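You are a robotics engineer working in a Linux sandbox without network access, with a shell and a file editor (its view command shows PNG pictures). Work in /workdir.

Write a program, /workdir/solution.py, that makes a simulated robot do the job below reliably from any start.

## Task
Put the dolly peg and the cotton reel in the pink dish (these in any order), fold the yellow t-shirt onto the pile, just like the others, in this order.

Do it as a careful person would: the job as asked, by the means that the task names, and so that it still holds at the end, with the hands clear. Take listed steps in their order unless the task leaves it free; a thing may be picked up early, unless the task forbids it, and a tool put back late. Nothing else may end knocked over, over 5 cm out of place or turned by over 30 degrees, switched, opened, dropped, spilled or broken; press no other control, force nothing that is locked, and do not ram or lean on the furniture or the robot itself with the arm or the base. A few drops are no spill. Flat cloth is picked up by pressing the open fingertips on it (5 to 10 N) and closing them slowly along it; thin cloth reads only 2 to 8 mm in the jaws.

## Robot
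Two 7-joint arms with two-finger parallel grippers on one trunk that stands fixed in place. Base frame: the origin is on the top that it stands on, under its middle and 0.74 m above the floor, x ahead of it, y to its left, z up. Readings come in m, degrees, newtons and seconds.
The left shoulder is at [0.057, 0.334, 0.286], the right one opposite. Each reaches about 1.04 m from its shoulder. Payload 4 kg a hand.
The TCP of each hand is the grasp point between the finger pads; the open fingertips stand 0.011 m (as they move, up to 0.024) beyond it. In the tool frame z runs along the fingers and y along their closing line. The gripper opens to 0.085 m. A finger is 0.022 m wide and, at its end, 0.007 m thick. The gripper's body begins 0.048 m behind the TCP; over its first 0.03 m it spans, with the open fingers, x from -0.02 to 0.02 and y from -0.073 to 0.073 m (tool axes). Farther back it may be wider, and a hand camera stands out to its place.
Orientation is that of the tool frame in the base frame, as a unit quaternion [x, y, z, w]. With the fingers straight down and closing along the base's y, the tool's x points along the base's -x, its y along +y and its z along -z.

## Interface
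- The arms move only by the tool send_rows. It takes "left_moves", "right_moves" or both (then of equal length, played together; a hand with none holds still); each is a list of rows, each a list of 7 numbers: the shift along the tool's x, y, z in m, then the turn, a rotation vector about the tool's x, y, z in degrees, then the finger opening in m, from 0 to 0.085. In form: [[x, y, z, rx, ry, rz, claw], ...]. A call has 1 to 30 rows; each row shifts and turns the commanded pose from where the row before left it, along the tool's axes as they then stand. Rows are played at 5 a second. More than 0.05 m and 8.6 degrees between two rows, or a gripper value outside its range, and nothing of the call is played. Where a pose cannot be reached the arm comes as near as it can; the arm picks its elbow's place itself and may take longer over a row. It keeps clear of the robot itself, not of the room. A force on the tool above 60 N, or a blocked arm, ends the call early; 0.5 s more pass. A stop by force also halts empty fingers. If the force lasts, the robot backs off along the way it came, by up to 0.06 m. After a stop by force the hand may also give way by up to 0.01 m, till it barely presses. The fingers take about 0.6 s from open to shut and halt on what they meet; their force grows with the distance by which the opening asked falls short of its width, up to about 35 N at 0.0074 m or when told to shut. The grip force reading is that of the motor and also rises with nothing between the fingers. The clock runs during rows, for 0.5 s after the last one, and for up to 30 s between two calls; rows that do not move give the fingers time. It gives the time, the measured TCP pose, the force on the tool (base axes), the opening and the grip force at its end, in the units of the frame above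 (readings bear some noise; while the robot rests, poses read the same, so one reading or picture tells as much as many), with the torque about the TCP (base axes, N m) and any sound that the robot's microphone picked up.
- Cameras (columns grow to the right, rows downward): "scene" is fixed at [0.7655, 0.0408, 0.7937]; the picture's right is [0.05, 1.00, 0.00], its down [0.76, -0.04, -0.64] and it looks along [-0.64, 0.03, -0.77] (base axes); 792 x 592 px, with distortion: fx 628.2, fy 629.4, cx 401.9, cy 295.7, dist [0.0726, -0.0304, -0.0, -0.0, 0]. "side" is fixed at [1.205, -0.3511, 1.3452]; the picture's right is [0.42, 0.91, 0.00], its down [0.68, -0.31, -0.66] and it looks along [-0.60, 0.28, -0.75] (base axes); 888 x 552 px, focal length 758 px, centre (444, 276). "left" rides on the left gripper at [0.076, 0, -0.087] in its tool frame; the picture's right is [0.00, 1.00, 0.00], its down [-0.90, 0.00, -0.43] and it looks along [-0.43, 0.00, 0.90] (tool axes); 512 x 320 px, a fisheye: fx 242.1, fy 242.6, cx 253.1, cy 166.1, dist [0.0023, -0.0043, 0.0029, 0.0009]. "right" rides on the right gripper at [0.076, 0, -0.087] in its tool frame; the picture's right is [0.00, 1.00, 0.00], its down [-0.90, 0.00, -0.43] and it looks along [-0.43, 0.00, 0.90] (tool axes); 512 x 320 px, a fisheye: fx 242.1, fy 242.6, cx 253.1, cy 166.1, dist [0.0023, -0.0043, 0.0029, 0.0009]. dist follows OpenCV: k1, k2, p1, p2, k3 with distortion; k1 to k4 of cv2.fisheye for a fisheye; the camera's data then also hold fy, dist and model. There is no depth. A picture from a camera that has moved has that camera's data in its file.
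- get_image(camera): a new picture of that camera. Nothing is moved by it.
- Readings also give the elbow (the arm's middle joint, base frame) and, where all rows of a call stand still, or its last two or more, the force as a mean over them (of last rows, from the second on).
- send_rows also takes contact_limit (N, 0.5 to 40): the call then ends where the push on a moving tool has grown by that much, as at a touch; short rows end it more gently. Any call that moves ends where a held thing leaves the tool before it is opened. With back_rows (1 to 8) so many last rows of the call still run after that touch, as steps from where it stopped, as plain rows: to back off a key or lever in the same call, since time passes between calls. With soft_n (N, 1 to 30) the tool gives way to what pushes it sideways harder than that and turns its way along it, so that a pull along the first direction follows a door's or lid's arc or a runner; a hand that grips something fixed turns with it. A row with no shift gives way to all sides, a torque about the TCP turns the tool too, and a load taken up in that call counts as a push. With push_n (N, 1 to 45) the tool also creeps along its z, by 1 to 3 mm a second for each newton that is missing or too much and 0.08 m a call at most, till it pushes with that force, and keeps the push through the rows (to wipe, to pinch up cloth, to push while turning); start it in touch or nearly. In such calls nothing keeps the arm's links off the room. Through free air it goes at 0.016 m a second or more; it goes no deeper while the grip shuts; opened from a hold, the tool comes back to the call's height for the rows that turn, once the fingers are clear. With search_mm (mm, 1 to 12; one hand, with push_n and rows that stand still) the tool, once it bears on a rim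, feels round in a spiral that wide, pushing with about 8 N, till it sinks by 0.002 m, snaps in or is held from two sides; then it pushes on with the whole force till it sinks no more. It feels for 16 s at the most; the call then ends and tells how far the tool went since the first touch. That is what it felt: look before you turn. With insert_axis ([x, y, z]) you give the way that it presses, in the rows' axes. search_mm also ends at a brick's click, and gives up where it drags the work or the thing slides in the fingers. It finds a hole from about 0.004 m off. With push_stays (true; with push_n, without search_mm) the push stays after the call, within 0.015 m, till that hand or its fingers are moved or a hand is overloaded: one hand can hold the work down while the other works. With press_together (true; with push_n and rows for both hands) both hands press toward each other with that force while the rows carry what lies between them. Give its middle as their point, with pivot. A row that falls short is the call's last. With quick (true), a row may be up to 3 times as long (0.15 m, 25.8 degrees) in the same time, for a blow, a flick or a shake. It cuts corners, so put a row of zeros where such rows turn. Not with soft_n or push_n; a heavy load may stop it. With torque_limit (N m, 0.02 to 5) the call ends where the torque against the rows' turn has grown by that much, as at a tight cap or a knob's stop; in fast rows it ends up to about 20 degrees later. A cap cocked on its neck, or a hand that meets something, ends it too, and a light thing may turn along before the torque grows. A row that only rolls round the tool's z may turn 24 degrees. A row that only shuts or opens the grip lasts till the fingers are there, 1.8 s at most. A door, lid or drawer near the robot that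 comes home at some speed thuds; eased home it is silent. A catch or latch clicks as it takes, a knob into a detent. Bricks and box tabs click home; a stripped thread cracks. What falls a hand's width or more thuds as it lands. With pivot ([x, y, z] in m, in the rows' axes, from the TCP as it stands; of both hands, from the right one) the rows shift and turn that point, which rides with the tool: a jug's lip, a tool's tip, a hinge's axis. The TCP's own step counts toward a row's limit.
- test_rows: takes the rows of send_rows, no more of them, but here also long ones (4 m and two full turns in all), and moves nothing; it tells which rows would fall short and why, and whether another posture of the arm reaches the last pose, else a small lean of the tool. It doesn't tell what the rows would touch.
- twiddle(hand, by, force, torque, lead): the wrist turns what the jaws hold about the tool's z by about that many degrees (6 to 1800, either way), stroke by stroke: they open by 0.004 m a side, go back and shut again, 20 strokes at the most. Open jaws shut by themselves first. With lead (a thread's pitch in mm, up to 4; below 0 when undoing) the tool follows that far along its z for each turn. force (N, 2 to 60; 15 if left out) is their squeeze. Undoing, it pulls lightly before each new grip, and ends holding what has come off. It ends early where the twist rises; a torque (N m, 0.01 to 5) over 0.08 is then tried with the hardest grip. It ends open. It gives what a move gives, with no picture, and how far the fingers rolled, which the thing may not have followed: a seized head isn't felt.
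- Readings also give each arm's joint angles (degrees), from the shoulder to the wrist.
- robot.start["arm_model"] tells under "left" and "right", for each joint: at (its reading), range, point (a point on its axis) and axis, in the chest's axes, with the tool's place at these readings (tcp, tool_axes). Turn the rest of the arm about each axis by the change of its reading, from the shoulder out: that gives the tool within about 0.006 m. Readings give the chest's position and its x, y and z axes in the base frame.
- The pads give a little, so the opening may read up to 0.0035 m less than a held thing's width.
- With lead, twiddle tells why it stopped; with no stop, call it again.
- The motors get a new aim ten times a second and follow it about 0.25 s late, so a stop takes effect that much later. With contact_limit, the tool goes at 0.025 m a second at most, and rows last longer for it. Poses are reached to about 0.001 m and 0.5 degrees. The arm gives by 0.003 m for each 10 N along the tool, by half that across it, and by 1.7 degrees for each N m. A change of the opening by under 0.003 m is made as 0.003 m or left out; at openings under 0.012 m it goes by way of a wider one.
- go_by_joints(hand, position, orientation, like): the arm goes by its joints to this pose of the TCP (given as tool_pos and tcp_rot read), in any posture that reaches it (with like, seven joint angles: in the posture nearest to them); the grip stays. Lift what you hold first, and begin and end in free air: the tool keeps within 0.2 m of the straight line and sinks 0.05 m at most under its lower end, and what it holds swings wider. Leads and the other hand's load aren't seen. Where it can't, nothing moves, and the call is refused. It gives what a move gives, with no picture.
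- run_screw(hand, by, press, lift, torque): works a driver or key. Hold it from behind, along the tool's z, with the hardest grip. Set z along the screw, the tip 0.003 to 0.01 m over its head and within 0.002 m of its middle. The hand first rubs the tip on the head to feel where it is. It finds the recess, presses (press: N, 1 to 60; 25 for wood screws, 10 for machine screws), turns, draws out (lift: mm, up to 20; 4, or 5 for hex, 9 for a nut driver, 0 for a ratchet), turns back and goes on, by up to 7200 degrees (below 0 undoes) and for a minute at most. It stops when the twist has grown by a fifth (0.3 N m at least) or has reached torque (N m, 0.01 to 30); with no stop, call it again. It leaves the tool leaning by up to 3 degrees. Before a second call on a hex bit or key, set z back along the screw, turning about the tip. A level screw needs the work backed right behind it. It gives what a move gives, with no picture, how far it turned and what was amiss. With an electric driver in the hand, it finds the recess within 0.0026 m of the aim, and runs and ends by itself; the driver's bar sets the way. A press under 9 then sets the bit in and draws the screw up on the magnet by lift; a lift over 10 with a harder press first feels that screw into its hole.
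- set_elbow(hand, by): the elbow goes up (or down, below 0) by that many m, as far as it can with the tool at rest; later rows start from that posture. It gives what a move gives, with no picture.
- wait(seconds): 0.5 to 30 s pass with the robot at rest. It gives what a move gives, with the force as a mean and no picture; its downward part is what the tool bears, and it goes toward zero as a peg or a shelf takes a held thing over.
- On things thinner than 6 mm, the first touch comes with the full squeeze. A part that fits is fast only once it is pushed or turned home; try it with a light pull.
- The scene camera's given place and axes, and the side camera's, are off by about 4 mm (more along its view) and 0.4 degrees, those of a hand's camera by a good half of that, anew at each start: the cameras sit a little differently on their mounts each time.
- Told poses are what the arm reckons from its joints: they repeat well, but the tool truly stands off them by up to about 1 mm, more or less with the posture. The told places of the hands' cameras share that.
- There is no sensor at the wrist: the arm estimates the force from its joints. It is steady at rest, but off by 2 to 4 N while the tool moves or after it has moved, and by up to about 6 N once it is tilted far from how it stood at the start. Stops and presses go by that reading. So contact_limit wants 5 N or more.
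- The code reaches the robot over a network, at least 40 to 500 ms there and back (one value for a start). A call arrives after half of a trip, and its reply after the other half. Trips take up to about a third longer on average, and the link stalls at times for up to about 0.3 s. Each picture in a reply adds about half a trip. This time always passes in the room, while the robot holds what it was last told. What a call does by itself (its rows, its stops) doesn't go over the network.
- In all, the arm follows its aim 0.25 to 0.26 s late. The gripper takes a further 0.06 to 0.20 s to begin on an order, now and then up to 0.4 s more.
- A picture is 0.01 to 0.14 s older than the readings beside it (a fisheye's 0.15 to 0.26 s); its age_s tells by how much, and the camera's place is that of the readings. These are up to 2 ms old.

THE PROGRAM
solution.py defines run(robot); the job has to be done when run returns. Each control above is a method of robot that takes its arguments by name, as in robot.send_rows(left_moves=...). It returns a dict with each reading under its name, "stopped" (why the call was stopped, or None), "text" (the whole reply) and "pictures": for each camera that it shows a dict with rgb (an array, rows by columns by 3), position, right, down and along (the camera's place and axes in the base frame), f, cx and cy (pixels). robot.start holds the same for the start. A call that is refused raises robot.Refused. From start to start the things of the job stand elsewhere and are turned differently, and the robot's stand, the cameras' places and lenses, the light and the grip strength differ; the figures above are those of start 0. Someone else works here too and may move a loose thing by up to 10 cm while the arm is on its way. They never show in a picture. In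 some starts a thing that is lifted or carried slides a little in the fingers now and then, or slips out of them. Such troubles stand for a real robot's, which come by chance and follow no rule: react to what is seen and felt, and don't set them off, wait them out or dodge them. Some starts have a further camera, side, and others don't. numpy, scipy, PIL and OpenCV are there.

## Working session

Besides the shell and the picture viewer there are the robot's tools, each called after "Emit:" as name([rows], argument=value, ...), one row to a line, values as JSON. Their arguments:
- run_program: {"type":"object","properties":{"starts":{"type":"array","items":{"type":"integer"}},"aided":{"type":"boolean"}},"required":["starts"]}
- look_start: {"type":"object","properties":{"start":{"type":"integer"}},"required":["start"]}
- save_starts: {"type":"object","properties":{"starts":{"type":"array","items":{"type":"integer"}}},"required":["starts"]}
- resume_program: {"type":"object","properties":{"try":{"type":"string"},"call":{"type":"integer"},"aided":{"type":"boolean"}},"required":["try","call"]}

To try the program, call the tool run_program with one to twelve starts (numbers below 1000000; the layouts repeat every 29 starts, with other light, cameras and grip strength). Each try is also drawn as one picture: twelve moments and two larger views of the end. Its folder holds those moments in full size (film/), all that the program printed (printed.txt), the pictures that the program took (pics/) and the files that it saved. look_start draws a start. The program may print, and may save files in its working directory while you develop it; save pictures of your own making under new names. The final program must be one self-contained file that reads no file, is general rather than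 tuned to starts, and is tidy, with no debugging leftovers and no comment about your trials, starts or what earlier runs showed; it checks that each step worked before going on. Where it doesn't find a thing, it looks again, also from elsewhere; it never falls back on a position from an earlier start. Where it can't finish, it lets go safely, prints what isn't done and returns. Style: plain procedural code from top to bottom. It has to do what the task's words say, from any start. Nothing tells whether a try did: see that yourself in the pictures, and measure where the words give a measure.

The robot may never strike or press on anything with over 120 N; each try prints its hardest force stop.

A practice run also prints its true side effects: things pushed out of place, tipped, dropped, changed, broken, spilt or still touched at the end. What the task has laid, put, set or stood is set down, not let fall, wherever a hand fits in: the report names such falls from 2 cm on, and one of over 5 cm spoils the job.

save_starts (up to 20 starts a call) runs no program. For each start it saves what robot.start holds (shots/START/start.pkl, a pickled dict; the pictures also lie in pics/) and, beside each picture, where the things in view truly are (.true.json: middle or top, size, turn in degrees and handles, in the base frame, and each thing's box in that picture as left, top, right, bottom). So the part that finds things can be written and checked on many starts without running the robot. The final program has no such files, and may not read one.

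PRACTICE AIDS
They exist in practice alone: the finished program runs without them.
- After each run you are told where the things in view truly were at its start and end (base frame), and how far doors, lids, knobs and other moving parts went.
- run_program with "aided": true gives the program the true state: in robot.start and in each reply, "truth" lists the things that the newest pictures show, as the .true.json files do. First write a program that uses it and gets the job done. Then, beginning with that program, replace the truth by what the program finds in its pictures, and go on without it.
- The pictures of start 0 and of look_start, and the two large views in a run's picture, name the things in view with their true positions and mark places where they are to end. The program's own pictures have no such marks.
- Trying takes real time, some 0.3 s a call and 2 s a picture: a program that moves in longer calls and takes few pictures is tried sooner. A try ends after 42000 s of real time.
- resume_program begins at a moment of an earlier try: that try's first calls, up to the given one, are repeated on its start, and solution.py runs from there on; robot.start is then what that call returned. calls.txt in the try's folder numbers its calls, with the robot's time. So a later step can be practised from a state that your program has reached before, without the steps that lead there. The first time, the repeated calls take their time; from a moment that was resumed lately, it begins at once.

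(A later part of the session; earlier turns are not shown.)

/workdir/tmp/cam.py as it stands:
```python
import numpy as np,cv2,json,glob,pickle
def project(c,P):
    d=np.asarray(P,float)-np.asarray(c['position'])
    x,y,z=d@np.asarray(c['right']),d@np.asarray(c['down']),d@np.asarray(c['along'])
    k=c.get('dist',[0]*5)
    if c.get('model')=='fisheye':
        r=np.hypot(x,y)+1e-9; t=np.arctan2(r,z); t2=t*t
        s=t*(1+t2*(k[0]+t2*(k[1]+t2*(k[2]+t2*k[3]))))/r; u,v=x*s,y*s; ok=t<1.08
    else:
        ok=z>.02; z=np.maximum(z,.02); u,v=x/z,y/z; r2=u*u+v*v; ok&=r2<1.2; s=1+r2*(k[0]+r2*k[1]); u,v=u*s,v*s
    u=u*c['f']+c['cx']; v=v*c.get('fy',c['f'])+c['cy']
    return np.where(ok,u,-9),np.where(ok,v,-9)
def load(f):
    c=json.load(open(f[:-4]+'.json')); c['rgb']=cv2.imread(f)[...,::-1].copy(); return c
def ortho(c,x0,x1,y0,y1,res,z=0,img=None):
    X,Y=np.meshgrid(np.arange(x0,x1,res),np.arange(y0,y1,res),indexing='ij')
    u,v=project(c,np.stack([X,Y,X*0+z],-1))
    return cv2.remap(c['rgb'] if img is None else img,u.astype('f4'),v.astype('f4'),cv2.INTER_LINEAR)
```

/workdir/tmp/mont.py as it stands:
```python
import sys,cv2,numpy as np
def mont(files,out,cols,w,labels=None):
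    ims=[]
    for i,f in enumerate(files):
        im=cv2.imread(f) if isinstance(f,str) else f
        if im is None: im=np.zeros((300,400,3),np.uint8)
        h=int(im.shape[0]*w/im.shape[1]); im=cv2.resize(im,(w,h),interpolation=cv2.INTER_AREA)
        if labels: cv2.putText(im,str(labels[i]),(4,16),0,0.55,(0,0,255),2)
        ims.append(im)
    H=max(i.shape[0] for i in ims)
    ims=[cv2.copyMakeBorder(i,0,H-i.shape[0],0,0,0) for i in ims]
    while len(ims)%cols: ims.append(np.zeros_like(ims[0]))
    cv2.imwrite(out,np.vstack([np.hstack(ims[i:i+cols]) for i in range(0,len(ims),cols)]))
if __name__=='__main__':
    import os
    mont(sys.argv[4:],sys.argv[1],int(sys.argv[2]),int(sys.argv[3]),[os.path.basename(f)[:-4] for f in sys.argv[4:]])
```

```bash
cd /workdir && cat sol/2_sight.py sol/3_things.py
```

```text
# ---------------------------------------------------------------- seeing

# Hue from, hue to (0 to 180) and least saturation, once the table is made grey.
COLOURS = {"yellow": (19, 34, 140), "pink": (150, 178, 45), "teal": (70, 96, 70),
           "blue": (97, 125, 55), "wood": (8, 28, 50), "any": (0, 180, 60)}
TABLE_SIZE = (0.71, 1.39)


def pixels_of(picture, points):
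    """Where points fall in a hand camera's picture, and whether they are in view."""
    ray = points - np.asarray(picture["position"], np.float32)
    x, y, z = (ray @ np.asarray(picture[axis], np.float32) for axis in ("right", "down", "along"))
    off = np.hypot(x, y) + 1e-9
    angle = np.arctan2(off, z)
    scale = angle * np.polyval([*picture["dist"][::-1], 1], angle ** 2) / off
    column, row = x * scale * picture["f"] + picture["cx"], y * scale * picture["fy"] + picture["cy"]
    height, width = picture["rgb"].shape[:2]
    seen = (angle < 1.05) & (column > 1) & (column < width - 2) & (row > 1) & (row < height - 2)
    return column.astype(np.float32), row.astype(np.float32), seen


def take_picture(robot, hand):
    """A hand camera's picture with the table made grey and the robot's own parts marked."""
    picture = dict(robot.get_image(camera=hand)["pictures"][hand])
    rgb = picture["rgb"].astype(np.float32)
    if hand not in now["gain"]:
        patch = np.stack(np.meshgrid(np.arange(0.12, 0.43, 0.01), SIDE[hand] * np.arange(-0.2, 0.38, 0.01), [0]), -1)
        column, row, seen = pixels_of(picture, patch.reshape(-1, 3))
        samples = rgb[row[seen].astype(int), column[seen].astype(int)]
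        dimmest = samples.min(axis=1)
        now["gain"][hand] = 190 / np.median(samples[dimmest >= np.percentile(dimmest, 75)], axis=0)
    picture["rgb"] = np.clip(rgb * now["gain"][hand], 0, 255).astype(np.uint8)
    hsv = cv2.cvtColor(cv2.blur(picture["rgb"], (3, 3)), cv2.COLOR_RGB2HSV)
    hidden = (hsv[..., 2] < 75) & (hsv[..., 1] < 110)
    _, labels = cv2.connectedComponents(cv2.morphologyEx(hidden.astype(np.uint8), cv2.MORPH_OPEN, np.ones((3, 3))))
    hidden = cv2.dilate((hidden & np.isin(labels, labels[-3][labels[-3] > 0])).astype(np.uint8), np.ones((7, 7)))
    pose, half = now[hand], width_in(hand) / 2
    for sign in (1, -1):
        finger = np.array([[x, sign * y, z] for x in (-0.013, 0.013) for y in (half - 0.002, half + 0.011)
                           for z in (0.002, -0.05)])
        column, row, _ = pixels_of(picture, pose[:3] + rotation(pose).apply(finger))
        cv2.fillConvexPoly(hidden, cv2.convexHull(np.c_[column, row].astype(np.int32)), 1)
    balls = np.r_[skeleton(OTHER[hand], now[OTHER[hand]])[0], skeleton(hand, pose)[0, 15:]]
    for centre, radius in zip(balls, np.r_[RADII, RADII[15:]]):
        ray = centre - picture["position"]
        if ray @ picture["along"] > 0.2 * np.linalg.norm(ray):
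            side = np.cross(ray, picture["down"])
            rim = np.array([side, np.cross(ray, side)])
            rim = unit(np.arange(0, 6.28, 0.4)).T @ (rim / np.linalg.norm(rim, axis=1)[:, None])
            column, row, _ = pixels_of(picture, centre + 1.1 * radius * rim)
            cv2.fillPoly(hidden, [np.c_[column, row].astype(np.int32)], 1)
    picture["hidden"] = hidden
    return picture


def from_above(picture, centre, reach, height, cell):
    """The picture laid onto a level plane around a centre; rows run along x, columns along y."""
    reach = np.broadcast_to(reach, 2)
    x, y = (np.arange(c - r, c + r, cell, dtype=np.float32) for c, r in zip(centre, reach))
    points = np.stack(np.broadcast_arrays(x[:, None], y[None], np.float32(height)), axis=-1)
    column, row, seen = pixels_of(picture, points)
    rgb = cv2.remap(picture["rgb"], column, row, cv2.INTER_LINEAR)
    seen &= cv2.remap(picture["hidden"], column, row, cv2.INTER_NEAREST) == 0
    low, high = now["table"]
    on_table = ((points[..., :2] > low) & (points[..., :2] < high)).all(axis=-1)
    return {"rgb": rgb, "hsv": cv2.cvtColor(rgb, cv2.COLOR_RGB2HSV), "xy": points[..., :2],
            "seen": seen, "known": seen & on_table, "cell": cell}


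def coloured(view, *names):
    hue, saturation, value = np.moveaxis(view["hsv"], -1, 0)
    mask = np.zeros(hue.shape, bool)
    for name in names:
        first, last, least = COLOURS[name]
        mask |= (hue >= first) & (hue <= last) & (saturation >= least)
    return mask & (value > 35) & (saturation > 125 - 0.4 * value) & view["known"]


def grown(view, mask, by):
    size = 2 * max(int(round(abs(by) / view["cell"])), 1) + 1
    disc = cv2.getStructuringElement(cv2.MORPH_ELLIPSE, (size, size))
    return (cv2.dilate if by > 0 else cv2.erode)(mask.astype(np.uint8), disc) > 0


def blobs(view, mask, least_area):
    """The connected parts of a mask that are large enough, largest first."""
    count, labels, stats, _ = cv2.connectedComponentsWithStats(mask.astype(np.uint8))
    order = sorted(range(1, count), key=lambda k: -stats[k, cv2.CC_STAT_AREA])
    return [labels == k for k in order if stats[k, cv2.CC_STAT_AREA] * view["cell"] ** 2 >= least_area]


def box_of(points):
    """Frame (second axis along the longer side) and size of the least rectangle round points."""
    centre, size, degrees = cv2.minAreaRect(np.asarray(points * 1000, np.float32))
    angle = np.radians(degrees + (90 if size[1] > size[0] else 0))
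    return (np.array(centre) / 1000, angle), np.sort(size) / 1000


def painted(view, outline):
    """The mask of an outline given in base coordinates."""
    mask = np.zeros(view["known"].shape, np.uint8)
    corners = (outline - view["xy"][0, 0])[:, ::-1] / view["cell"]
    return cv2.fillPoly(mask, [np.round(corners * 8).astype(np.int32)], 1, shift=3) > 0


def overlap(view, mask, outline):
    shape = painted(view, outline) & view["known"]
    return (shape & mask).sum() / max((shape | mask).sum(), 1)


def match(view, mask, outline, angles, traced=0):
    """The frame in which an outline covers a mask best, and how well (up to 1).

    With traced, only the rim along so many of the outline's first points counts.
    """
    cell = view["cell"]
    evidence = cv2.GaussianBlur(np.where(mask, 1.0, -1.0 * view["known"]).astype(np.float32), (0, 0), 0.004 / cell)
    best = (-np.inf, None)
    for angle in angles:
        corners = place((np.zeros(2), angle), outline) / cell
        low = np.floor(corners.min(axis=0) - 0.03 / cell)
        stamp, rim = np.zeros((2, *(corners.max(axis=0) + 0.03 / cell - low + 1).astype(int)), np.uint8)
        corners = np.round((corners - low)[:, ::-1] * 8).astype(np.int32)
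        stamp = cv2.fillPoly(stamp, [corners], 255, cv2.LINE_AA, 3).astype(np.float32) / 255
        if traced:
            stamp = (2 * stamp - 1) * cv2.polylines(rim, [corners[:traced]], False, 1, int(0.05 / cell), shift=3)
        score = cv2.filter2D(evidence, -1, stamp / np.abs(stamp).sum(), anchor=(0, 0), borderType=cv2.BORDER_CONSTANT)
        spot = np.unravel_index(np.argmax(score), score.shape)
        if score[spot] > best[0]:
            best = (score[spot], (view["xy"][spot] - low * cell, angle))
    return best[1], best[0] if traced else overlap(view, mask, place(best[1], outline))


def edge_profile(views, axis, band):
    """Places along an axis and how sharp a long, straight edge runs across each."""
    profiles = []
    for view in views:
        shade = cv2.GaussianBlur(np.log(view["rgb"].astype(np.float32) + 10), (0, 0), 0.7)
        step = np.roll(shade, 2, axis) - np.roll(shade, -2, axis)
        step -= (np.roll(step, 4, axis) + np.roll(step, -4, axis)) / 2
        plain = grown(view, view["seen"] & ~coloured(view, "yellow", "pink", "teal"), -0.025)
        across = view["xy"][..., 1 - axis]
        usable = plain & (across > band[0]) & (across < band[1])
        median = np.ma.median(np.ma.masked_where(np.dstack([~usable] * 3), step), axis=1 - axis)
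        strength = np.ma.sqrt((median ** 2).sum(axis=-1))
        profiles.append(np.ma.masked_where(usable.sum(axis=1 - axis) * view["cell"] < 0.2, strength))
    places = np.moveaxis(views[0]["xy"][..., axis], axis, 0)[:, 0]
    return places.astype(float), np.ma.stack(profiles).mean(axis=0).filled(0)


def measure_table(pictures):
    """Keep the corners of the table's top, and of the room that the arms may use over it."""
    now["table"] = (np.full(2, -np.inf), np.full(2, np.inf))
    views = [from_above(picture, (0.25, 0), (0.5, 1.15), 0, 0.004) for picture in pictures]
    x, sharp = edge_profile(views, 0, (-0.35, 0.35))
    edges = np.flatnonzero((x > 0.3) & (sharp > 0.07))
    front = x[edges[0] + np.argmax(sharp[edges[0]:edges[0] + 7])] if len(edges) else 0.5
    y, sharp = edge_profile(views, 1, (front - 0.55, front - 0.01))
    pairs = np.sqrt(sharp + 0.01)
    pairs = pairs[:, None] * pairs * (np.abs(y - y[:, None] - TABLE_SIZE[1]) < 0.018) * (y[:, None] < -0.37) * (y > 0.37)
    right, left = y[list(np.unravel_index(np.argmax(pairs), pairs.shape))]
    floor = np.mean([coloured(view, "wood")[view["xy"][..., 0] > front].sum() for view in views]) * 0.004 ** 2
    now["table"] = (np.array([front - TABLE_SIZE[0], right]), np.array([front, left]))
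    now["room"] = (now["table"][0] - 0.02, now["table"][1] + [0.25 if floor > 0.02 else 0.02, 0.03])


# ---------------------------------------------------------------- finding things

DISH_SIZE, DISH_RIM = (0.10, 0.15), 0.035
PILE_SIZE, PACKET_SIZE, PILE_TOP = (0.168, 0.208), (0.176, 0.217), 0.042  # its flat top, and its outline
HEIGHT = {"peg": 0.008, "reel": 0.021, "dish": DISH_RIM, "pile": PILE_TOP, "shirt": 0.025}
POSTS = np.concatenate([centre[:2] + 0.052 * unit(np.arange(0, 6.28, 0.3)).T for centre in (*SHOULDER.values(), TRUNK)])


def survey(robot):
    """Raise both hands, measure the table and keep the pictures for finding things."""
    for hand in sorted(HANDS, key=lambda name: SIDE[name] * now[name][1]):
        stand_up(robot, hand, rest_pose(hand))
    for outward in (False, True):
        low, high = now["table"]
        extent = {"left": high[1], "right": -low[1]}
        ways = {hand: [([0.42, SIDE[hand] * (max(extent[hand] - 0.4, 0.1) if outward else 0.26), 0.38, 0], 0.0)]
                for hand in HANDS}
        move(robot, ways)
        now["pictures"] += [take_picture(robot, hand) for hand in HANDS]
        measure_table(now["pictures"])
    rest(robot, HANDS)


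def rest(robot, hands):
    hands = [hand for hand in hands if np.abs(now[hand] - rest_pose(hand)).max() > 0.02]
    if hands:
        move(robot, {hand: [(at_height(now[hand][:3], max(now[hand][2], 0.14)), None), (rest_pose(hand), None)]
                     for hand in hands})
        unwind(robot)


def spot(picture, name, centre, reach, cell):
    """Frame of a thing in one picture and how fully it shows, or None."""
    view = from_above(picture, centre, reach, HEIGHT[name], cell)
    if name in ("peg", "reel"):
        large = sum(blobs(view, coloured(view, "yellow", "pink", "teal"), 0.003), np.zeros_like(view["known"])) > 0
        mask = coloured(view, "wood", "blue", "yellow") & ~grown(view, large, 0.005)
        mask = grown(view, grown(view, grown(view, mask, 0.003), -0.006), 0.003) & grown(view, view["known"], -0.004)
        found = []
        for blob in blobs(view, mask, 0.0005):
            frame, size = box_of(view["xy"][blob])
            blue = (blob & coloured(view, "blue")).sum() / blob.sum()
            low, high = now["table"]
            if (frame[0] < low + [0.08, 0.012]).any() or (frame[0] > high - 0.008).any() or size[1] > 0.13:
                continue
            if "dish" in now and gap_to(now["dish"], DISH_SIZE, frame[0]) < 0:
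                continue
            if name == "peg" and blue < 0.05 and size[1] > 0.06 and size[0] < 0.03:
                found.append((frame, 1 - abs(size[1] - 0.096) * 10 - abs(size[0] - 0.016) * 20))
            if name == "reel" and 0.022 < size[0] < 0.05 and (blue > 0.05 or size[1] < 0.065):
                found.append((frame, 0.8 + min(blue, 0.2) - abs(size[0] - 0.034) * 20))
        return max(found, key=lambda entry: entry[1], default=None)
    colour = {"dish": "pink", "pile": "teal", "shirt": "yellow"}[name]
    parts = blobs(view, coloured(view, colour), 0.002 if name == "dish" else 0.008)
    if not parts:
        return None
    mask = grown(view, grown(view, parts[0], 0.02), -0.02)
    frame, size = box_of(view["xy"][mask])
    if name == "shirt":
        return frame, (grown(view, mask, 0.01) & view["known"]).sum() / grown(view, mask, 0.01).sum()
    view = from_above(picture, frame[0], 0.2, HEIGHT[name], 0.002)
    mask = grown(view, grown(view, coloured(view, colour), 0.004), -0.004)
    if name == "dish":
        points = view["xy"][grown(view, mask, -0.003)]
        mask = painted(view, cv2.convexHull(points.astype(np.float32))[:, 0]) & view["known"] | mask if len(points) else mask
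    outline = rectangle(DISH_SIZE if name == "dish" else PILE_SIZE)
    frame, _ = match(view, mask, outline, np.radians(np.arange(0, 180, 9)))
    frame, fit = match(view, mask, outline, frame[1] + np.radians(np.arange(-6, 6.1, 1.5)))
    shape = painted(view, place(frame, outline))
    return frame, fit * (shape & view["known"]).sum() / shape.sum()


def look_pose(hand, point, height, other_pose=None):
    """Pose in which a hand's camera stands about that high over a point, and its cost."""
    outward = bearing(point[:2] - SHOULDER[hand][:2])
    poses = []
    for heading in outward + np.radians([0, -30, 30, -60, 60]):
        for lean in ([0.0, 0.0], *(np.radians(tilt) * unit(outward) for tilt in (-30, -15, 15, 30, 45))):
            pose = np.r_[0, 0, 0, heading, lean]
            gaze, camera = rotation(pose).apply([[-0.2, 0, 0.98], [0.076, 0, -0.111]])
            pose[:3] = np.r_[point[:2], 0] - gaze * height - camera
            poses.append(pose)
    return easiest(hand, poses, other_pose, 0.1 * (np.array(poses)[:, 3] - outward) ** 2)


def look_at(robot, hand, point, height):
    pose, cost = look_pose(hand, point, height)
    if cost < 1.5:
        first = [(at_height(now[hand][:3], 0.13), None)] if now[hand][2] < 0.09 else []
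        move(robot, {hand: first + [(pose, 0.0)]})
    return take_picture(robot, hand)


def nearest_hand(point):
    return "left" if point[1] > 0 else "right"


def find(robot, name):
    """Frame of a thing, from the pictures at hand or from new ones, checked by a near look."""
    low, high = now["table"]
    lookouts = [(x, y) for x in (0.3, 0.08) for y in np.linspace(low[1] + 0.2, high[1] - 0.2, 4)]
    pictures = now["pictures"]
    for lookout in [None, *lookouts]:
        if lookout is not None:
            rest(robot, [OTHER[nearest_hand(lookout)]])
            pictures = [look_at(robot, nearest_hand(lookout), np.array(lookout), 0.45)]
        found = [spot(picture, name, (low + high) / 2, (high - low) / 2, 0.003) for picture in pictures]
        for frame, _ in sorted(filter(None, found), key=lambda entry: -entry[1])[:2]:
            hand = nearest_hand(frame[0])
            rest(robot, [OTHER[hand]])
            for _ in range(3):
                picture = look_at(robot, hand, frame[0], 0.3 if name in ("peg", "reel", "dish") else 0.42)
                near = spot(picture, name, frame[0], 0.25, 0.002)
                if near is None:
                    break
                moved, frame = np.linalg.norm(near[0][0] - frame[0]), near[0]
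                log('near', name, near)
                if near[1] > 0.55 and moved < 0.05:
                    now["latest"] = picture
                    return frame
    return None


def find_pile(robot):
    """The pile's frame, with its second axis running from the collar to the fold."""
    frame = find(robot, "pile")
    if frame is None:
        return None
    view = from_above(now["latest"], frame[0], 0.18, PILE_TOP, 0.0015)
    shade = np.log(view["rgb"][..., 1].astype(np.float32) + 5)
    lines = np.abs(cv2.GaussianBlur(shade, (0, 0), 1.5) - cv2.GaussianBlur(shade, (0, 0), 5))
    inner = grown(view, coloured(view, "teal"), -0.014)
    across, along = np.moveaxis(local(frame, view["xy"]), -1, 0)
    marks = [lines[inner & (np.abs(across) < 0.055) & (sign * along > 0.04)].mean() for sign in (-1, 1)]
    return frame[0], frame[1] + (0 if marks[0] > marks[1] else np.pi)


# ---------------------------------------------------------------- the peg, the reel and the dish

# Place in the dish (across, along), opening to come down with, and the width in the jaws.
SMALL = {"reel": ((0.017, 0.027), 0.058, 0.031), "peg": ((-0.017, -0.008), 0.042, 0.015)}
CARRY_HEIGHT = 0.053


def plan_carry(name, frame, dish, hands=HANDS):
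    """Hand and poses to take a small thing and to set it in the dish, with the same pitch."""
    view = from_above(now["latest"], frame[0], 0.1, 0.015, 0.004)
    clutter = view["xy"][coloured(view, "any")]
    clutter = clutter[gap_to(frame, (0.03, 0.11) if name == "peg" else (0.055, 0.055), clutter) > 0]
    lying = name == "peg" or coloured(view, "blue")[gap_to(frame, (0.012, 0.012), view["xy"]) < 0].mean() > 0.7
    grasps = [frame[1]] if lying else np.radians(np.arange(0, 180, 15))
    sets = [dish[1]] if name == "peg" else dish[1] + np.radians([60, 75, 90, 105, 120])
    choices = []
    for hand in hands:
        for pitch in np.radians(np.arange(-45, 46, 7.5)):
            takes = level_poses([*frame[0], 0.004], grasps, [pitch])
            fingers = frame[0] + 0.034 * np.array([unit(takes[:, 3] + turn).T for turn in (np.pi / 2, -np.pi / 2)])
            room = np.linalg.norm(fingers[:, :, None] - clutter, axis=-1).min(axis=(0, 2), initial=1)
            idle = rest_pose(OTHER[hand])
            take, cost = easiest(hand, takes, idle, np.maximum(1 - room / 0.025, 0) ** 2 * 2 + 0.02 * takes[:, 3] ** 2)
            puts = level_poses([*place(dish, SMALL[name][0]), 0.009], sets, [pitch])
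            put, more = easiest(hand, puts, idle, 0.03 * (puts[:, 3] - take[3]) ** 2)
            choices.append((cost + more + 0.8 * (hand != nearest_hand(frame[0] + dish[0])), hand, take, put))
    return min(choices, key=lambda choice: choice[0])[1:]


def follow(pose, old, new):
    """A pose carried along with a thing from one frame to another."""
    turn = new[1] - old[1]
    lean = np.linalg.norm(pose[4:]) * unit(bearing(pose[4:]) + turn)
    return np.r_[place(new, local(old, pose[:2])), pose[2], pose[3] + turn, lean]


def same_way(frame, like):
    """A symmetric thing's frame, turned by half a turn if that brings it nearer to another."""
    return frame[0], like[1] + wrap(frame[1] - like[1], np.pi)


def contents(picture, dish):
    """Area of the wood and thread that show inside the dish."""
    view = from_above(picture, dish[0], 0.12, 0.015, 0.0015)
    inside = gap_to(dish, DISH_SIZE, view["xy"]) < -0.004
    return (grown(view, coloured(view, "wood", "blue", "yellow"), -0.0015) & inside).sum() * view["cell"] ** 2


def find_dish(robot):
    """Measure the dish anew and keep its frame."""
    frame = None
    if "dish" in now:
        hand = nearest_hand(now["dish"][0])
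        now["latest"] = look_at(robot, hand, now["dish"][0], 0.3)
        found = spot(now["latest"], "dish", now["dish"][0], 0.25, 0.002)
        frame = found[0] if found and found[1] > 0.75 else None
    frame = frame or find(robot, "dish")
    if frame is not None:
        now["dish"] = same_way(frame, now.get("dish", frame))
    return frame is not None


def take_small(robot, name, frame):
    """Grasp the peg or the reel; gives the hand and the pose to set it down in, or None."""
    opening, width = SMALL[name][1:]
    hand, take, put = plan_carry(name, frame, now["dish"])
    rest(robot, [OTHER[hand]])
    for height in (0.13, 0.06):
        move(robot, {hand: [(at_height(take, height), opening)]})
        now["latest"] = take_picture(robot, hand)
        seen = spot(now["latest"], name, frame[0], 0.16, 0.001)
        if seen is None or np.linalg.norm(seen[0][0] - frame[0]) > 0.02:
            return None
        if height > 0.1:
            frame = seen[0]
            _, take, put = plan_carry(name, frame, now["dish"], [hand])
    move(robot, {hand: [(take, opening)]}, contact_limit=12)
    if now[hand][2] < 0.012:
        set_grip(robot, {hand: [0.0, 0.0]})
        if width - 0.008 < width_in(hand) < width + 0.014:
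            return hand, put
        set_grip(robot, {hand: [opening]})
    move(robot, {hand: [(at_height(now[hand], 0.13), None)]})
    return None


def set_in_dish(robot, name, hand, put):
    """Carry what the hand holds low over the table and set it down in the dish."""
    width = width_in(hand)
    move(robot, {hand: [(at_height(now[hand], CARRY_HEIGHT), None)]}, pace=0.02)
    for height in (CARRY_HEIGHT, 0.17, 0.17, 0.17):
        if width_in(hand) < width - 0.007:
            break
        move(robot, {hand: [(at_height(put, height), None)]}, pace=0.03)
        seen = spot(take_picture(robot, hand), "dish", now["dish"][0], 0.3, 0.002)
        if seen and np.linalg.norm(seen[0][0] - now["dish"][0]) < 0.012:
            break
        if seen and seen[1] > 0.5 and height > CARRY_HEIGHT:
            dish = same_way(seen[0], now["dish"])
            put, now["dish"] = follow(put, now["dish"], dish), dish
    if now[hand][2] > CARRY_HEIGHT + 0.02:
        move(robot, {hand: [(at_height(put, CARRY_HEIGHT), None)]}, pace=0.03)
    for limit in (8, 11, 14):
        if width_in(hand) > width - 0.007 and now[hand][2] > put[2] + 0.007:
            move(robot, {hand: [(put, None)]}, contact_limit=limit)
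    set_grip(robot, {hand: [width + 0.011] * 2})
    move(robot, {hand: [(at_height(now[hand], 0.07), None), (at_height(now[hand], 0.13), 0.0)]}, pace=0.025)


def put_in_dish(robot, name):
    """Put the peg or the reel in the dish and see that it lies there."""
    for _ in range(6):
        if not find_dish(robot):
            return False
        before = contents(now["latest"], now["dish"])
        frame = find(robot, name)
        if frame is None:
            return False
        held = take_small(robot, name, frame)
        if held:
            set_in_dish(robot, name, *held)
            rest(robot, [held[0]])
            if find_dish(robot) and contents(now["latest"], now["dish"]) > before + 0.0003:
                return True
        rest(robot, HANDS)
        now["pictures"] = [take_picture(robot, hand) for hand in HANDS] + now["pictures"][2:]
    return False


def dish_way_gap(start, goal, obstacles):
    """Least gap between the dish, sliding from one frame to another, and some points."""
    return min(gap_to((start[0] + share * (goal[0] - start[0]), start[1] + share * (goal[1] - start[1])),
                      DISH_SIZE, obstacles).min() for share in np.linspace(0.15, 1, 7))


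def plan_slide(goals, costs):
    """Hand, rim grip and goal for sliding the dish to the best of some frames."""
    dish, choices = now["dish"], []
    for goal, cost in zip(goals, costs):
        for hand in HANDS:
            for rim, along in (((0.047, -0.025), 0), ((-0.047, -0.025), 0), ((0.01, -0.072), np.pi / 2)):
                grips = level_poses([*place(dish, rim), 0.022], [dish[1] + along], np.radians([-30, -15, 0, 15, 30]))
                idle = rest_pose(OTHER[hand])
                middle = ((dish[0] + goal[0]) / 2, (dish[1] + goal[1]) / 2)
                later = sum(strain(hand, [follow(grip, dish, frame) for grip in grips], idle) for frame in (middle, goal))
                grip, total = easiest(hand, grips, idle, later + 0.03 * grips[:, 3] ** 2)
                choices.append((cost + total + 0.8 * (hand != nearest_hand(dish[0] + goal[0])), hand, grip, goal))
    return min(choices, key=lambda choice: choice[0])[1:]


def slide_dish(robot, goals, costs):
    """Slide the dish by its rim to one of some frames and see that it got there."""
    for _ in range(4):
        hand, grip, goal = plan_slide(goals, costs)
        rest(robot, [OTHER[hand]])
        move(robot, {hand: [(at_height(grip, 0.14), 0.026)]})
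        seen = spot(take_picture(robot, hand), "dish", now["dish"][0], 0.25, 0.002)
        if seen and np.linalg.norm(seen[0][0] - now["dish"][0]) < 0.01:
            move(robot, {hand: [(at_height(grip, 0.055), None)]})
            if move(robot, {hand: [(grip, None)]}, contact_limit=8):
                set_grip(robot, {hand: [0.012, 0.0, 0.0]})
                now["dish stood"].append(now["dish"])
                move(robot, {hand: [(raised(follow(grip, now["dish"], goal), 0.001), None)]}, pace=0.018)
                now["dish"] = (goal[0] + now[hand][:2] - follow(grip, now["dish"], goal)[:2], goal[1])
                set_grip(robot, {hand: [0.024] * 2})
            move(robot, {hand: [(at_height(now[hand], 0.07), None), (at_height(now[hand], 0.13), 0.0)]}, pace=0.025)
        rest(robot, [hand])
        if not find_dish(robot):
            return False
        if np.linalg.norm(now["dish"][0] - goal[0]) < 0.02 and abs(now["dish"][1] - goal[1]) < 0.2:
            return True
    return False


def make_room(robot, zone, shirt):
    """Slide the dish out of a zone (frame and size), clear of the points of the shirt."""
    dish, (low, high) = now["dish"], now["table"]
    rim, corners = rectangle(DISH_SIZE), place(now["pile"], rectangle(PACKET_SIZE))
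    if gap_to(*zone, place(dish, rim)).min() > 0.03:
        return True
    obstacles = np.concatenate([shirt, POSTS, *np.linspace(corners, np.roll(corners, 1, axis=0), 12)])
    options = []
    for x in np.arange(0.1, high[0], 0.025):
        for y in np.arange(low[1] + 0.05, high[1], 0.025):
            for turn in np.radians([0, -30, 30, -60, 60, -90, 90]):
                goal = (np.array([x, y]), dish[1] + turn)
                corners = place(goal, rim)
                if (corners > low + 0.012).all() and (corners < high - 0.012).all():
                    clear = min(gap_to(*zone, corners).min(), 0.07)
                    options.append((25 * (0.07 - clear) + np.linalg.norm(goal[0] - dish[0]) + 0.1 * abs(turn), goal))
    options.sort(key=lambda option: option[0])
    free = []
    for cost, goal in options:
        fresh = all(np.linalg.norm(goal[0] - other[0]) + 0.07 * abs(goal[1] - other[1]) > 0.05 for _, other in free)
        if fresh and dish_way_gap(dish, goal, obstacles) > 0.012:
            free.append((cost, goal))
            if len(free) == 20:
                break
    return bool(free) and slide_dish(robot, [goal for _, goal in free], [cost for cost, _ in free])


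def bring_dish_back(robot, shirt=None):
    """Slide the dish back the way it came, unless points of the shirt lie near that way."""
    stops = [now["dish"], *now["dish stood"][::-1]]
    if shirt is not None and any(dish_way_gap(*leg, shirt) < 0.03 for leg in zip(stops, stops[1:])):
        return False
    if len(stops) > 1 and not (find_dish(robot) and all(slide_dish(robot, [stop], [0]) for stop in stops[1:])):
        del now["dish stood"][len(stops) - 1:]
        return False
    now["dish stood"].clear()
    return True
```

```bash
cd /workdir && cat sim/mock.py; cat sim/go2.py sim/go4.py; nproc
```

```text
import sys,os,pickle,copy,time,numpy as np,cv2
sys.path[:0]=['/workdir/sim','/workdir/tmp']
from scipy.spatial.transform import Rotation as Rot
from cloth import Cloth,draw,HALF
from cam import project
from layouts import layout
HANDS=('left','right')
class Refused(Exception): pass
def ext(w): return np.interp(w,[0,.02,.04,.06,.085],[.024,.0238,.0225,.019,.011])
def boxmesh(c,half,yaw):
    a=np.radians(yaw);R=np.array([[np.cos(a),-np.sin(a),0],[np.sin(a),np.cos(a),0],[0,0,1]]);return obox(np.array(c),R,half)
def obox(c,R,half):
    o=[]
    for k in range(3):
        for s in(-1,1):
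            q=np.zeros((4,3));q[:,k]=s;q[:,(k+1)%3]=[1,1,-1,-1];q[:,(k+2)%3]=[1,-1,-1,1];q=c+(q*half)@R.T;o+=[q[[0,1,2]],q[[0,2,3]]]
    return np.array(o)
class Mock:
    Refused=Refused
    def __init__(s,n=13,c=.017,mut=.6,muc=.6,seed=0,state=None,out='/workdir/tmp/mock',quiet=False):
        s.rng=np.random.RandomState(seed);s.out=out;s.quiet=quiet;s.st=st=pickle.load(open(f'/workdir/shots/{n%29}/start.pkl','rb'));s.L=L=layout(n%29)
        s.hold={};s.cl=Cloth(c,mut,muc);s.t=0;s.film=[];s.calls=0
        s.p={h:np.array(st[h+'_tool_pos'],float) for h in HANDS};s.R={h:Rot.from_quat(st[h+'_tcp_rot']) for h in HANDS};s.w={h:.085 for h in HANDS};s.g={h:None for h in HANDS};s.w0={h:.085 for h in HANDS}
        t=L['table'];s.tab=([(t[0]+t[1])/2,(t[2]+t[3])/2,-.02],[(t[1]-t[0])/2,(t[3]-t[2])/2,.02],0)
        P=L['folded teal t-shirt'];s.pile=([*P['centre'][:2],.021],[.0945,.1145,.021],P['yaw'])
        s.cl.boxes([s.tab,s.pile]+[([.06,y,0],[.045,.045,.3],0) for y in(.33,-.33)]+[([-.03,0,0],[.045,.045,.3],0)])
        if state is not None: s.cl.X[:,:3]=state
        else: s.heap(L['yellow t-shirt']['centre'][:2],seed)
        s.awake=-9
        s.start=dict(st);s.start.update(s.read());s.start['pictures']=st['pictures']
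    def heap(s,at,seed):
        f='/workdir/sim/heap%d.npy'%seed
        if not os.path.exists(f):
            c=Cloth(.017,.6,.6);c.boxes([([0,0,-.02],[2,2,.02],0)]);r=np.random.RandomState(seed);i=[r.randint(c.n)];p=c.X[i,:3].astype(float);p[0,2]=.55;c.advance(600,i,p);c.advance(300,i,p)
            for z in np.linspace(.5,.07,8): c.advance(70,i,np.array([[*(p[0,:2]+r.randn(2)*.035),z]]))
            c.advance(300);np.save(f,c.X[:,:3])
        X=np.load(f);X[:,:2]+=at-X[:,:2].mean(0);s.cl.X[:,:3]=X
    def flat(s,origin,yaw,up=1):
        a=np.radians(yaw);v=np.array([np.cos(a),np.sin(a)]);u=up*np.array([v[1],-v[0]]);s.cl.X[:,:2]=origin+s.cl.U[:,:1]*u+s.cl.U[:,1:]*v;s.cl.X[:,2]=.002;s.cl.V[:]=0
    def truth(s):
        X=s.cl.X[:,:3].astype(float);a=s.cl.at
        T=[dict(name='yellow t-shirt',centre=X.mean(0).round(3).tolist(),own_corners=X[[a(.15,.42),a(-.15,.42),a(-.255,.076),a(.255,.076)]].round(3).tolist(),neck=X[a(0,.018)].round(3).tolist(),lies_open=0,top_z=float(X[:,2].max()))]
        return T+[v for k,v in s.L.items() if isinstance(v,dict) and 'yellow' not in k]
    def read(s,stopped=None):
        r=dict(time=round(s.t,2),stopped=stopped,text='',pictures={},truth=s.truth())
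        for h in HANDS:
            r.update({h+'_tool_pos':s.p[h].round(4).tolist(),h+'_tcp_rot':s.R[h].as_quat().round(4).tolist(),h+'_force':[0,0,0],h+'_opening':max(s.w[h],.004 if s.g[h] else 0),h+'_finger_force':20.,h+'_joint angles':[0]*7,h+'_elbow':[0,0,0]})
        return r
    def tip(s,h): return s.p[h]+s.R[h].apply([0,0,ext(s.w[h])])
    def catch(s,h):
        X=s.cl.X[:,:3].astype(float);tip=s.tip(h);y=s.R[h].apply([0,1,0]);x=np.cross(y,[0,0,-1]);w=s.w[h]
        d=X-tip;a,b=d@x,d@y;k=np.where((abs(a)<.0135)&(abs(b)<w/2+.004)&(d[:,2]>-.012)&(d[:,2]<.05))[0]
        if len(k): s.g[h]=dict(ids=k,a=a[k],b=b[k],z=X[k,2]-X[k,2].min(),w=w,loc=s.R[h].inv().apply(d[k]),R=s.R[h],x=x,y=y)
    def held(s,h):
        g=s.g[h];half=g['w']/2+.004;f=np.clip(s.w[h]/g['w'],0,1);b=g['b'];lay=np.minimum(g['z'],.012)
        q=g['a'][:,None]*g['x']+(b*max(f,.12)+np.sign(b)*lay*.4*(1-f))[:,None]*g['y'];q[:,2]=(half-abs(b))*np.sqrt(1-f*f)+g['z']*f+lay*(1-f)*.5
        return s.tip(h)+s.R[h].apply(g['R'].inv().apply(q))
    def run(s,T,goal):
        n=max(1,int(round(T/.04)));P0=dict(s.p);R0=dict(s.R);W0=dict(s.w)
        for k in range(1,n+1):
            for h,(p,R,w) in goal.items():
                s.p[h]=P0[h]+(p-P0[h])*k/n;s.R[h]=R0[h]*Rot.from_rotvec((R0[h].inv()*R).as_rotvec()*k/n)
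                if w<s.w[h]-1e-4 and not s.g[h] and s.w[h]>.015 and s.tip(h)[2]<.09: s.catch(h)
                if w>s.w[h] and s.w[h]>.008: s.g[h]=None
                s.w[h]+=np.clip(w-s.w[h],-.0055,.0055);s.rigid(h,w)
            s.sim(10)
    def rigid(s,h,w):
        tip=s.p[h]+s.R[h].apply([0,0,.024]);x=s.R[h].apply([0,1,0]);yaw=np.degrees(np.arctan2(x[1],x[0]));k=s.hold.get(h)
        if k:
            t=s.L[k[0]]
            if w>k[3]: del s.hold[h];print('   put',k[0],np.round(t['centre'],3));t['centre'][2]=t['size'][2]/2+.002;return
            old=np.array(t['centre']),t['yaw'];t['centre']=(s.p[h]+s.R[h].apply(k[1])).tolist();t['yaw']=yaw+k[2];s.w[h]=k[3]
            if 'dish' in k[0]:
                for n in('dolly peg','cotton reel'):
                    o=s.L[n];d=np.array(o['centre'])-old[0]
                    if np.hypot(*d[:2])<.06: o['centre']=(t['centre']+Rot.from_euler('z',t['yaw']-old[1],degrees=True).apply(d)).tolist();o['yaw']+=t['yaw']-old[1]
        elif w<s.w[h] and tip[2]<.03:
            for n,wd in(('dolly peg',.015),('cotton reel',.031),('pink dish',.005)):
                t=s.L.get(n)
                if not t: continue
                d=Rot.from_euler('z',-t['yaw'],degrees=True).apply(tip-t['centre'])
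                if s.w[h]<wd+.006 and (np.hypot(*d[:2])<.012 if wd>.01 else abs(max(abs(d[0])-.047,abs(d[1])-.072))<.008): s.hold[h]=(n,s.R[h].inv().apply(t['centre']-s.p[h]),t['yaw']-yaw,wd);break
    def sim(s,n):
        H=[h for h in HANDS if s.g[h]];s.t+=n*.004
        if H: s.cl.advance(n,np.concatenate([s.g[h]['ids'] for h in H]),np.concatenate([s.held(h) for h in H]));s.awake=s.t
        elif s.t-getattr(s,'awake',0)<1.5: s.cl.advance(n)
    def floor(s,h):
        t=s.tip(h);c,half,yaw=s.pile;a=np.radians(yaw);d=t[:2]-c[:2]
        return .042 if abs(d@[np.cos(a),np.sin(a)])<half[0] and abs(d@[-np.sin(a),np.cos(a)])<half[1] else 0
    def send_rows(s,left_moves=None,right_moves=None,push_n=None,quick=False,**kw):
        M={h:np.array(m,float) for h,m in zip(HANDS,(left_moves,right_moves)) if m is not None};n={len(m) for m in M.values()};s.calls+=1
        if len(n)!=1 or not 1<=max(n)<=30: raise Refused('row count')
        for m in M.values():
            k=3 if quick else 1
            if np.linalg.norm(m[:,:3],axis=1).max()>.0499*k or np.linalg.norm(m[:,3:6],axis=1).max()>8.6*k or m[:,6].min()<0 or m[:,6].max()>.085: raise Refused('row too long')
        if push_n:
            s.run(.3,{h:(s.p[h]+[0,0,s.floor(h)+.003-s.tip(h)[2]],s.R[h],s.w[h]) for h in M})
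        for k in range(max(n)):
            goal={h:(s.p[h]+s.R[h].apply(m[k,:3]),s.R[h]*Rot.from_rotvec(np.radians(m[k,3:6])),m[k,6]) for h,m in M.items()}
            s.run(.2,goal);s.check()
        s.run(.64,{h:(s.p[h],s.R[h],M[h][-1,6]) for h in M});s.t-s.awake<2 and s.frame()
        return s.read()
    def check(s):
        for h in HANDS:
            if s.tip(h)[2]<s.floor(h)-.006: print('  !! tip below surface',h,s.tip(h).round(3))
        if all(s.g.values()):
            a,b=(s.g[h]['ids'] for h in HANDS);d=np.linalg.norm(s.cl.U[a][:,None]-s.cl.U[b],axis=2).min();e=np.linalg.norm(s.tip('left')-s.tip('right'))
            if e>d+.035: print('  !! overstretch %.3f of %.3f'%(e,d))
    def go_by_joints(s,hand,position,orientation,like=None):
        s.p[hand]=np.array(position);s.R[hand]=Rot.from_quat(orientation);return s.read()
    def wait(s,seconds): s.run(seconds,{});return s.read()
    def mesh(s,skip=None):
        X=s.cl.X[:,:3].astype(float);T=[X[s.cl.T]];N=np.cross(T[0][:,1]-T[0][:,0],T[0][:,2]-T[0][:,0]);C=[np.tile([215,170,20.],(len(N),1))]
        def add(t,col): T.append(t);C.append(np.tile(np.array(col,float),(len(t),1)))
        for h in HANDS:
            R=s.R[h].as_matrix()
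            for sg in(-1,1): add(obox(s.p[h]+R@[0,sg*(s.w[h]/2+.004),ext(s.w[h])-.035],R,[.011,.0035,.035]),(40,40,40))
            if h!=skip: add(obox(s.p[h]+R@[0,0,-.1],R,[.03,.045,.05]),(50,50,50))
        for n,col in (('dolly peg',(200,170,115)),('cotton reel',(200,170,115)),('pink dish',(215,125,160))):
            t=s.L.get(n)
            if not t: continue
            c,z=np.array(t['centre']),np.array(t['size'])/2
            if 'dish' in n:
                a=np.radians(t['yaw']);u=np.array([np.cos(a),np.sin(a),0]);v=np.array([-u[1],u[0],0])
                for k in(-1,1): add(boxmesh(c+k*u*.047,[.003,.075,.0175],t['yaw']),col);add(boxmesh(c+k*v*.072,[.05,.003,.0175],t['yaw']),col)
                for i in(-2,-1,0,1,2):
                    for j in(-1,0,1): add(boxmesh(c*[1,1,0]+u*j*.03+v*i*.028-[0,0,.004],[.016,.015,.002],t['yaw']),col)
            elif 'peg' in n:
                a=np.radians(t['yaw'])
                for k in(-1,0,1): add(boxmesh(c+k*.032*np.array([np.cos(a),np.sin(a),0]),[.016,.008,.008],t['yaw']),col)
            else:
                for yaw in(0,30,60):
                    add(boxmesh(c,[.0105,.0105,.015],yaw),(40,90,170))
                    for k in(-1,1): add(boxmesh(c+[0,0,k*.018],[.012,.012,.003],yaw),col)
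        return np.concatenate(T),np.concatenate(C)
    def render(s,c,W,H,skip=None):
        im=np.zeros((H,W,3),'u1');im[:]=(165,120,80);pos=np.array(c['position'])
        def poly(P,col):
            P=np.concatenate([np.linspace(a,b,30) for a,b in zip(P,np.roll(P,-1,0))]);d=P-pos;x,y,z=d@c['right'],d@c['down'],d@c['along']
            if c.get('model')=='fisheye': r=np.hypot(x,y)+1e-9;k=np.arctan2(r,z)/r
            else: k=1/np.maximum(z,.05)
            cv2.fillPoly(im,[(np.c_[x*k*c['f']+c['cx'],y*k*c.get('fy',c['f'])+c['cy']]*8).astype('i4')],col,8,3)
        t=s.L['table'];poly(np.array([[t[0],t[2],0],[t[1],t[2],0],[t[1],t[3],0],[t[0],t[3],0.]]),(205,205,205))
        q=boxmesh(*s.pile)[-2:];poly(np.r_[q[0],q[1][2:]],(50,160,145))
        T,C=s.mesh(skip);N=np.cross(T[:,1]-T[:,0],T[:,2]-T[:,0]);N/=np.linalg.norm(N,axis=1)[:,None]+1e-12;sh=.45+.55*abs(N@[.3,.3,.9])
        U=s.cl.U[s.cl.T];m=U.mean(1);n=len(m);sg=np.sign((U[:,1,0]-U[:,0,0])*(U[:,2,1]-U[:,0,1])-(U[:,1,1]-U[:,0,1])*(U[:,2,0]-U[:,0,0]));C[:n][(abs(m[:,0])<.04)&(abs(m[:,1]-.19)<.025)&(sg*((T[:n].mean(1)-pos)*N[:n]).sum(1)<0)]=(50,100,180)
        u,v=project(c,T);ok=(u!=-9).all(1);uv=(np.stack([u,v],-1)*8).astype('i4');D=(T.mean(1)-pos);D=np.linalg.norm(D,axis=1)
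        for k in np.argsort(-D):
            if ok[k]: cv2.fillConvexPoly(im,uv[k],tuple(map(float,C[k]*sh[k])),8,3)
        return im
    def get_image(s,camera):
        c={k:v for k,v in s.st['pictures'][camera if camera in s.st['pictures'] else 'scene'].items() if k!='rgb'};H,W=s.st['pictures'][camera if camera in s.st['pictures'] else 'scene']['rgb'].shape[:2]
        if camera in HANDS:
            R=s.R[camera];c.update(position=s.p[camera]+R.apply([.076,0,-.087]),right=R.apply([0,1,0]),down=R.apply([-.903,0,-.43]),along=R.apply([-.43,0,.903]))
        s.run(.3,{});c['rgb']=s.render(c,W,H,camera);s.pics=getattr(s,'pics',0)+1;cv2.imwrite('pic%03d_%s.png'%(s.pics,camera),c['rgb'][...,::-1]);return dict(pictures={camera:c},stopped=None,text='',truth=s.truth(),time=s.t)
    def view(s,centre=None,el=50,f=520):
        X=s.cl.X[:,:3].mean(0) if centre is None else np.array(centre);e=np.radians(el);al=np.array([-np.cos(e),0,-np.sin(e)])
        c=dict(position=X-al*.9,right=np.array([0,1,0.]),down=np.cross(al,[0,1,0.]),along=al,f=f,cx=200,cy=160);im=s.render(c,400,320)[...,::-1].copy()
        cv2.putText(im,'%d t=%.1f'%(s.calls,s.t),(250,14),0,.5,(255,0,0),1);return im
    def frame(s): s.film.append(s.view())
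import sys,os
from mock import *
from mont import mont
n=int(sys.argv[1])
d=f'/workdir/tmp/mock/x_start{n}';os.makedirs(d,exist_ok=True);os.chdir(d);os.system('rm -f *')
G={};exec(compile(open('/workdir/solution.py').read(),'/workdir/solution.py','exec'),G);now=G['now']
m=Mock(n,c=float(os.environ.get('C',.024)));t=time.time()
for k in('dolly peg','cotton reel','pink dish'): m.L.pop(k,None)
def _run(robot):
    G['begin'](robot);G['survey'](robot);p=G['find_pile'](robot);now['pile']=(p[0],np.pi*(n%29 in(10,11))+G['wrap'](p[1],np.pi));G['choose_work_place']()
    sg=G['SIDE'][now['hands'][0]];x,y=now['work'];m.flat(np.array([x,y+sg*.21]),-sg*90,int(os.environ.get('UP',1)));U=m.cl.U
    X=m.cl.X;k=X[:,0]<x-.09;X[k,0]=2*(x-.09)-X[k,0];X[k,2]=.012;m.cl.advance(300)
    now['pictures']=[G['take_picture'](robot,h) for h in HANDS]
    G['shirt'](robot)
G['_run']=_run;G['run'](m);print('sim %.0f real %.0f calls %d'%(m.t,time.time()-t,m.calls))
if m.film: mont(m.film[-48:],'film.png',8,250)
import sys,os
from mock import *
from mont import mont
n=int(sys.argv[1])
d=f'/workdir/tmp/mock/x_start{n}';os.makedirs(d,exist_ok=True);os.chdir(d);os.system('rm -f *')
G={};exec(compile(open('/workdir/solution.py').read(),'/workdir/solution.py','exec'),G);now=G['now']
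G['V'].update(eval(os.environ.get('V','{}')))
C=float(os.environ.get('C',.024))
m=Mock(n,c=C,mut=float(os.environ.get('MU',.6)));t=time.time()
for k in('dolly peg','cotton reel','pink dish'): m.L.pop(k,None)
def roll(s,z,at,r):
    "fold the part s>at over, about radius r (for z=0)"
    a=np.clip((s-at)/r,0,np.pi);rest=np.maximum(s-at-np.pi*r,0);R=r-z
    return np.where(s>at,at+R*np.sin(a)-rest,s),np.where(s>at,r-R*np.cos(a),z)
def _run(robot):
    G['begin'](robot);now['table']=(np.array(m.L['table'][::2]),np.array(m.L['table'][1::2]));now['room']=(now['table'][0]-.02,now['table'][1]+[.25,.03])
    P=m.L['folded teal t-shirt'];now['pile']=(np.array(P['centre'][:2]),np.radians(P['yaw']-90));G['choose_work_place']()
    for h in HANDS: G['stand_up'](robot,h,G['rest_pose'](h))
    sg=G['SIDE'][now['hands'][0]];x,y=now['work'];U=m.cl.U
    u,v=U[:,0].copy(),U[:,1].copy();z=0*u
    u,z=roll(u,z,.083,.004);u,z=roll(-u,z,.08,.0075);v,z=roll(v,z,.195,.019)
    fr=(np.array([x+.04,y+sg*.21]),-sg*np.pi/2);m.cl.X[:,:2]=G['place'](fr,np.c_[u,v]);m.cl.X[:,2]=z+.002;m.cl.V[:]=0;m.cl.advance(300)
    now['shirt']=(G['place'](fr,[0,.11]),fr[1]+np.pi)
    side=[];run=m.run
    def spy(T,goal):
        run(T,goal)
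        if any(m.g.values()) and T<.3:
            a=now['pile'][1];side.append(np.vstack([draw(m.cl,260,np.r_[now['pile'][0],.14],(np.sin(a),-np.cos(a),.15),600),draw(m.cl,260,np.r_[now['pile'][0],.14],(np.cos(a),np.sin(a),.3),600)]))
    m.run=spy
    try: G['shirt'](robot,(G['put_on_pile'],))
    except Exception as e: print('EXC',e)
    a=now['pile'][1];side.append(np.vstack([draw(m.cl,260,np.r_[now['pile'][0],.14],(np.sin(a),-np.cos(a),.15),600),draw(m.cl,260,np.r_[now['pile'][0],.05],(0.01,0,1),600)]))
    mont(side[-28::3],'side.png',5,260) if 0 else cv2.imwrite('side.png',np.hstack(side[:-1][-18::3]+side[-1:]))
G['_run']=_run;G['run'](m);print('sim %.0f real %.0f calls %d'%(m.t,time.time()-t,m.calls))
if m.film: mont(m.film[-48:],'film.png',4,400)
2
```

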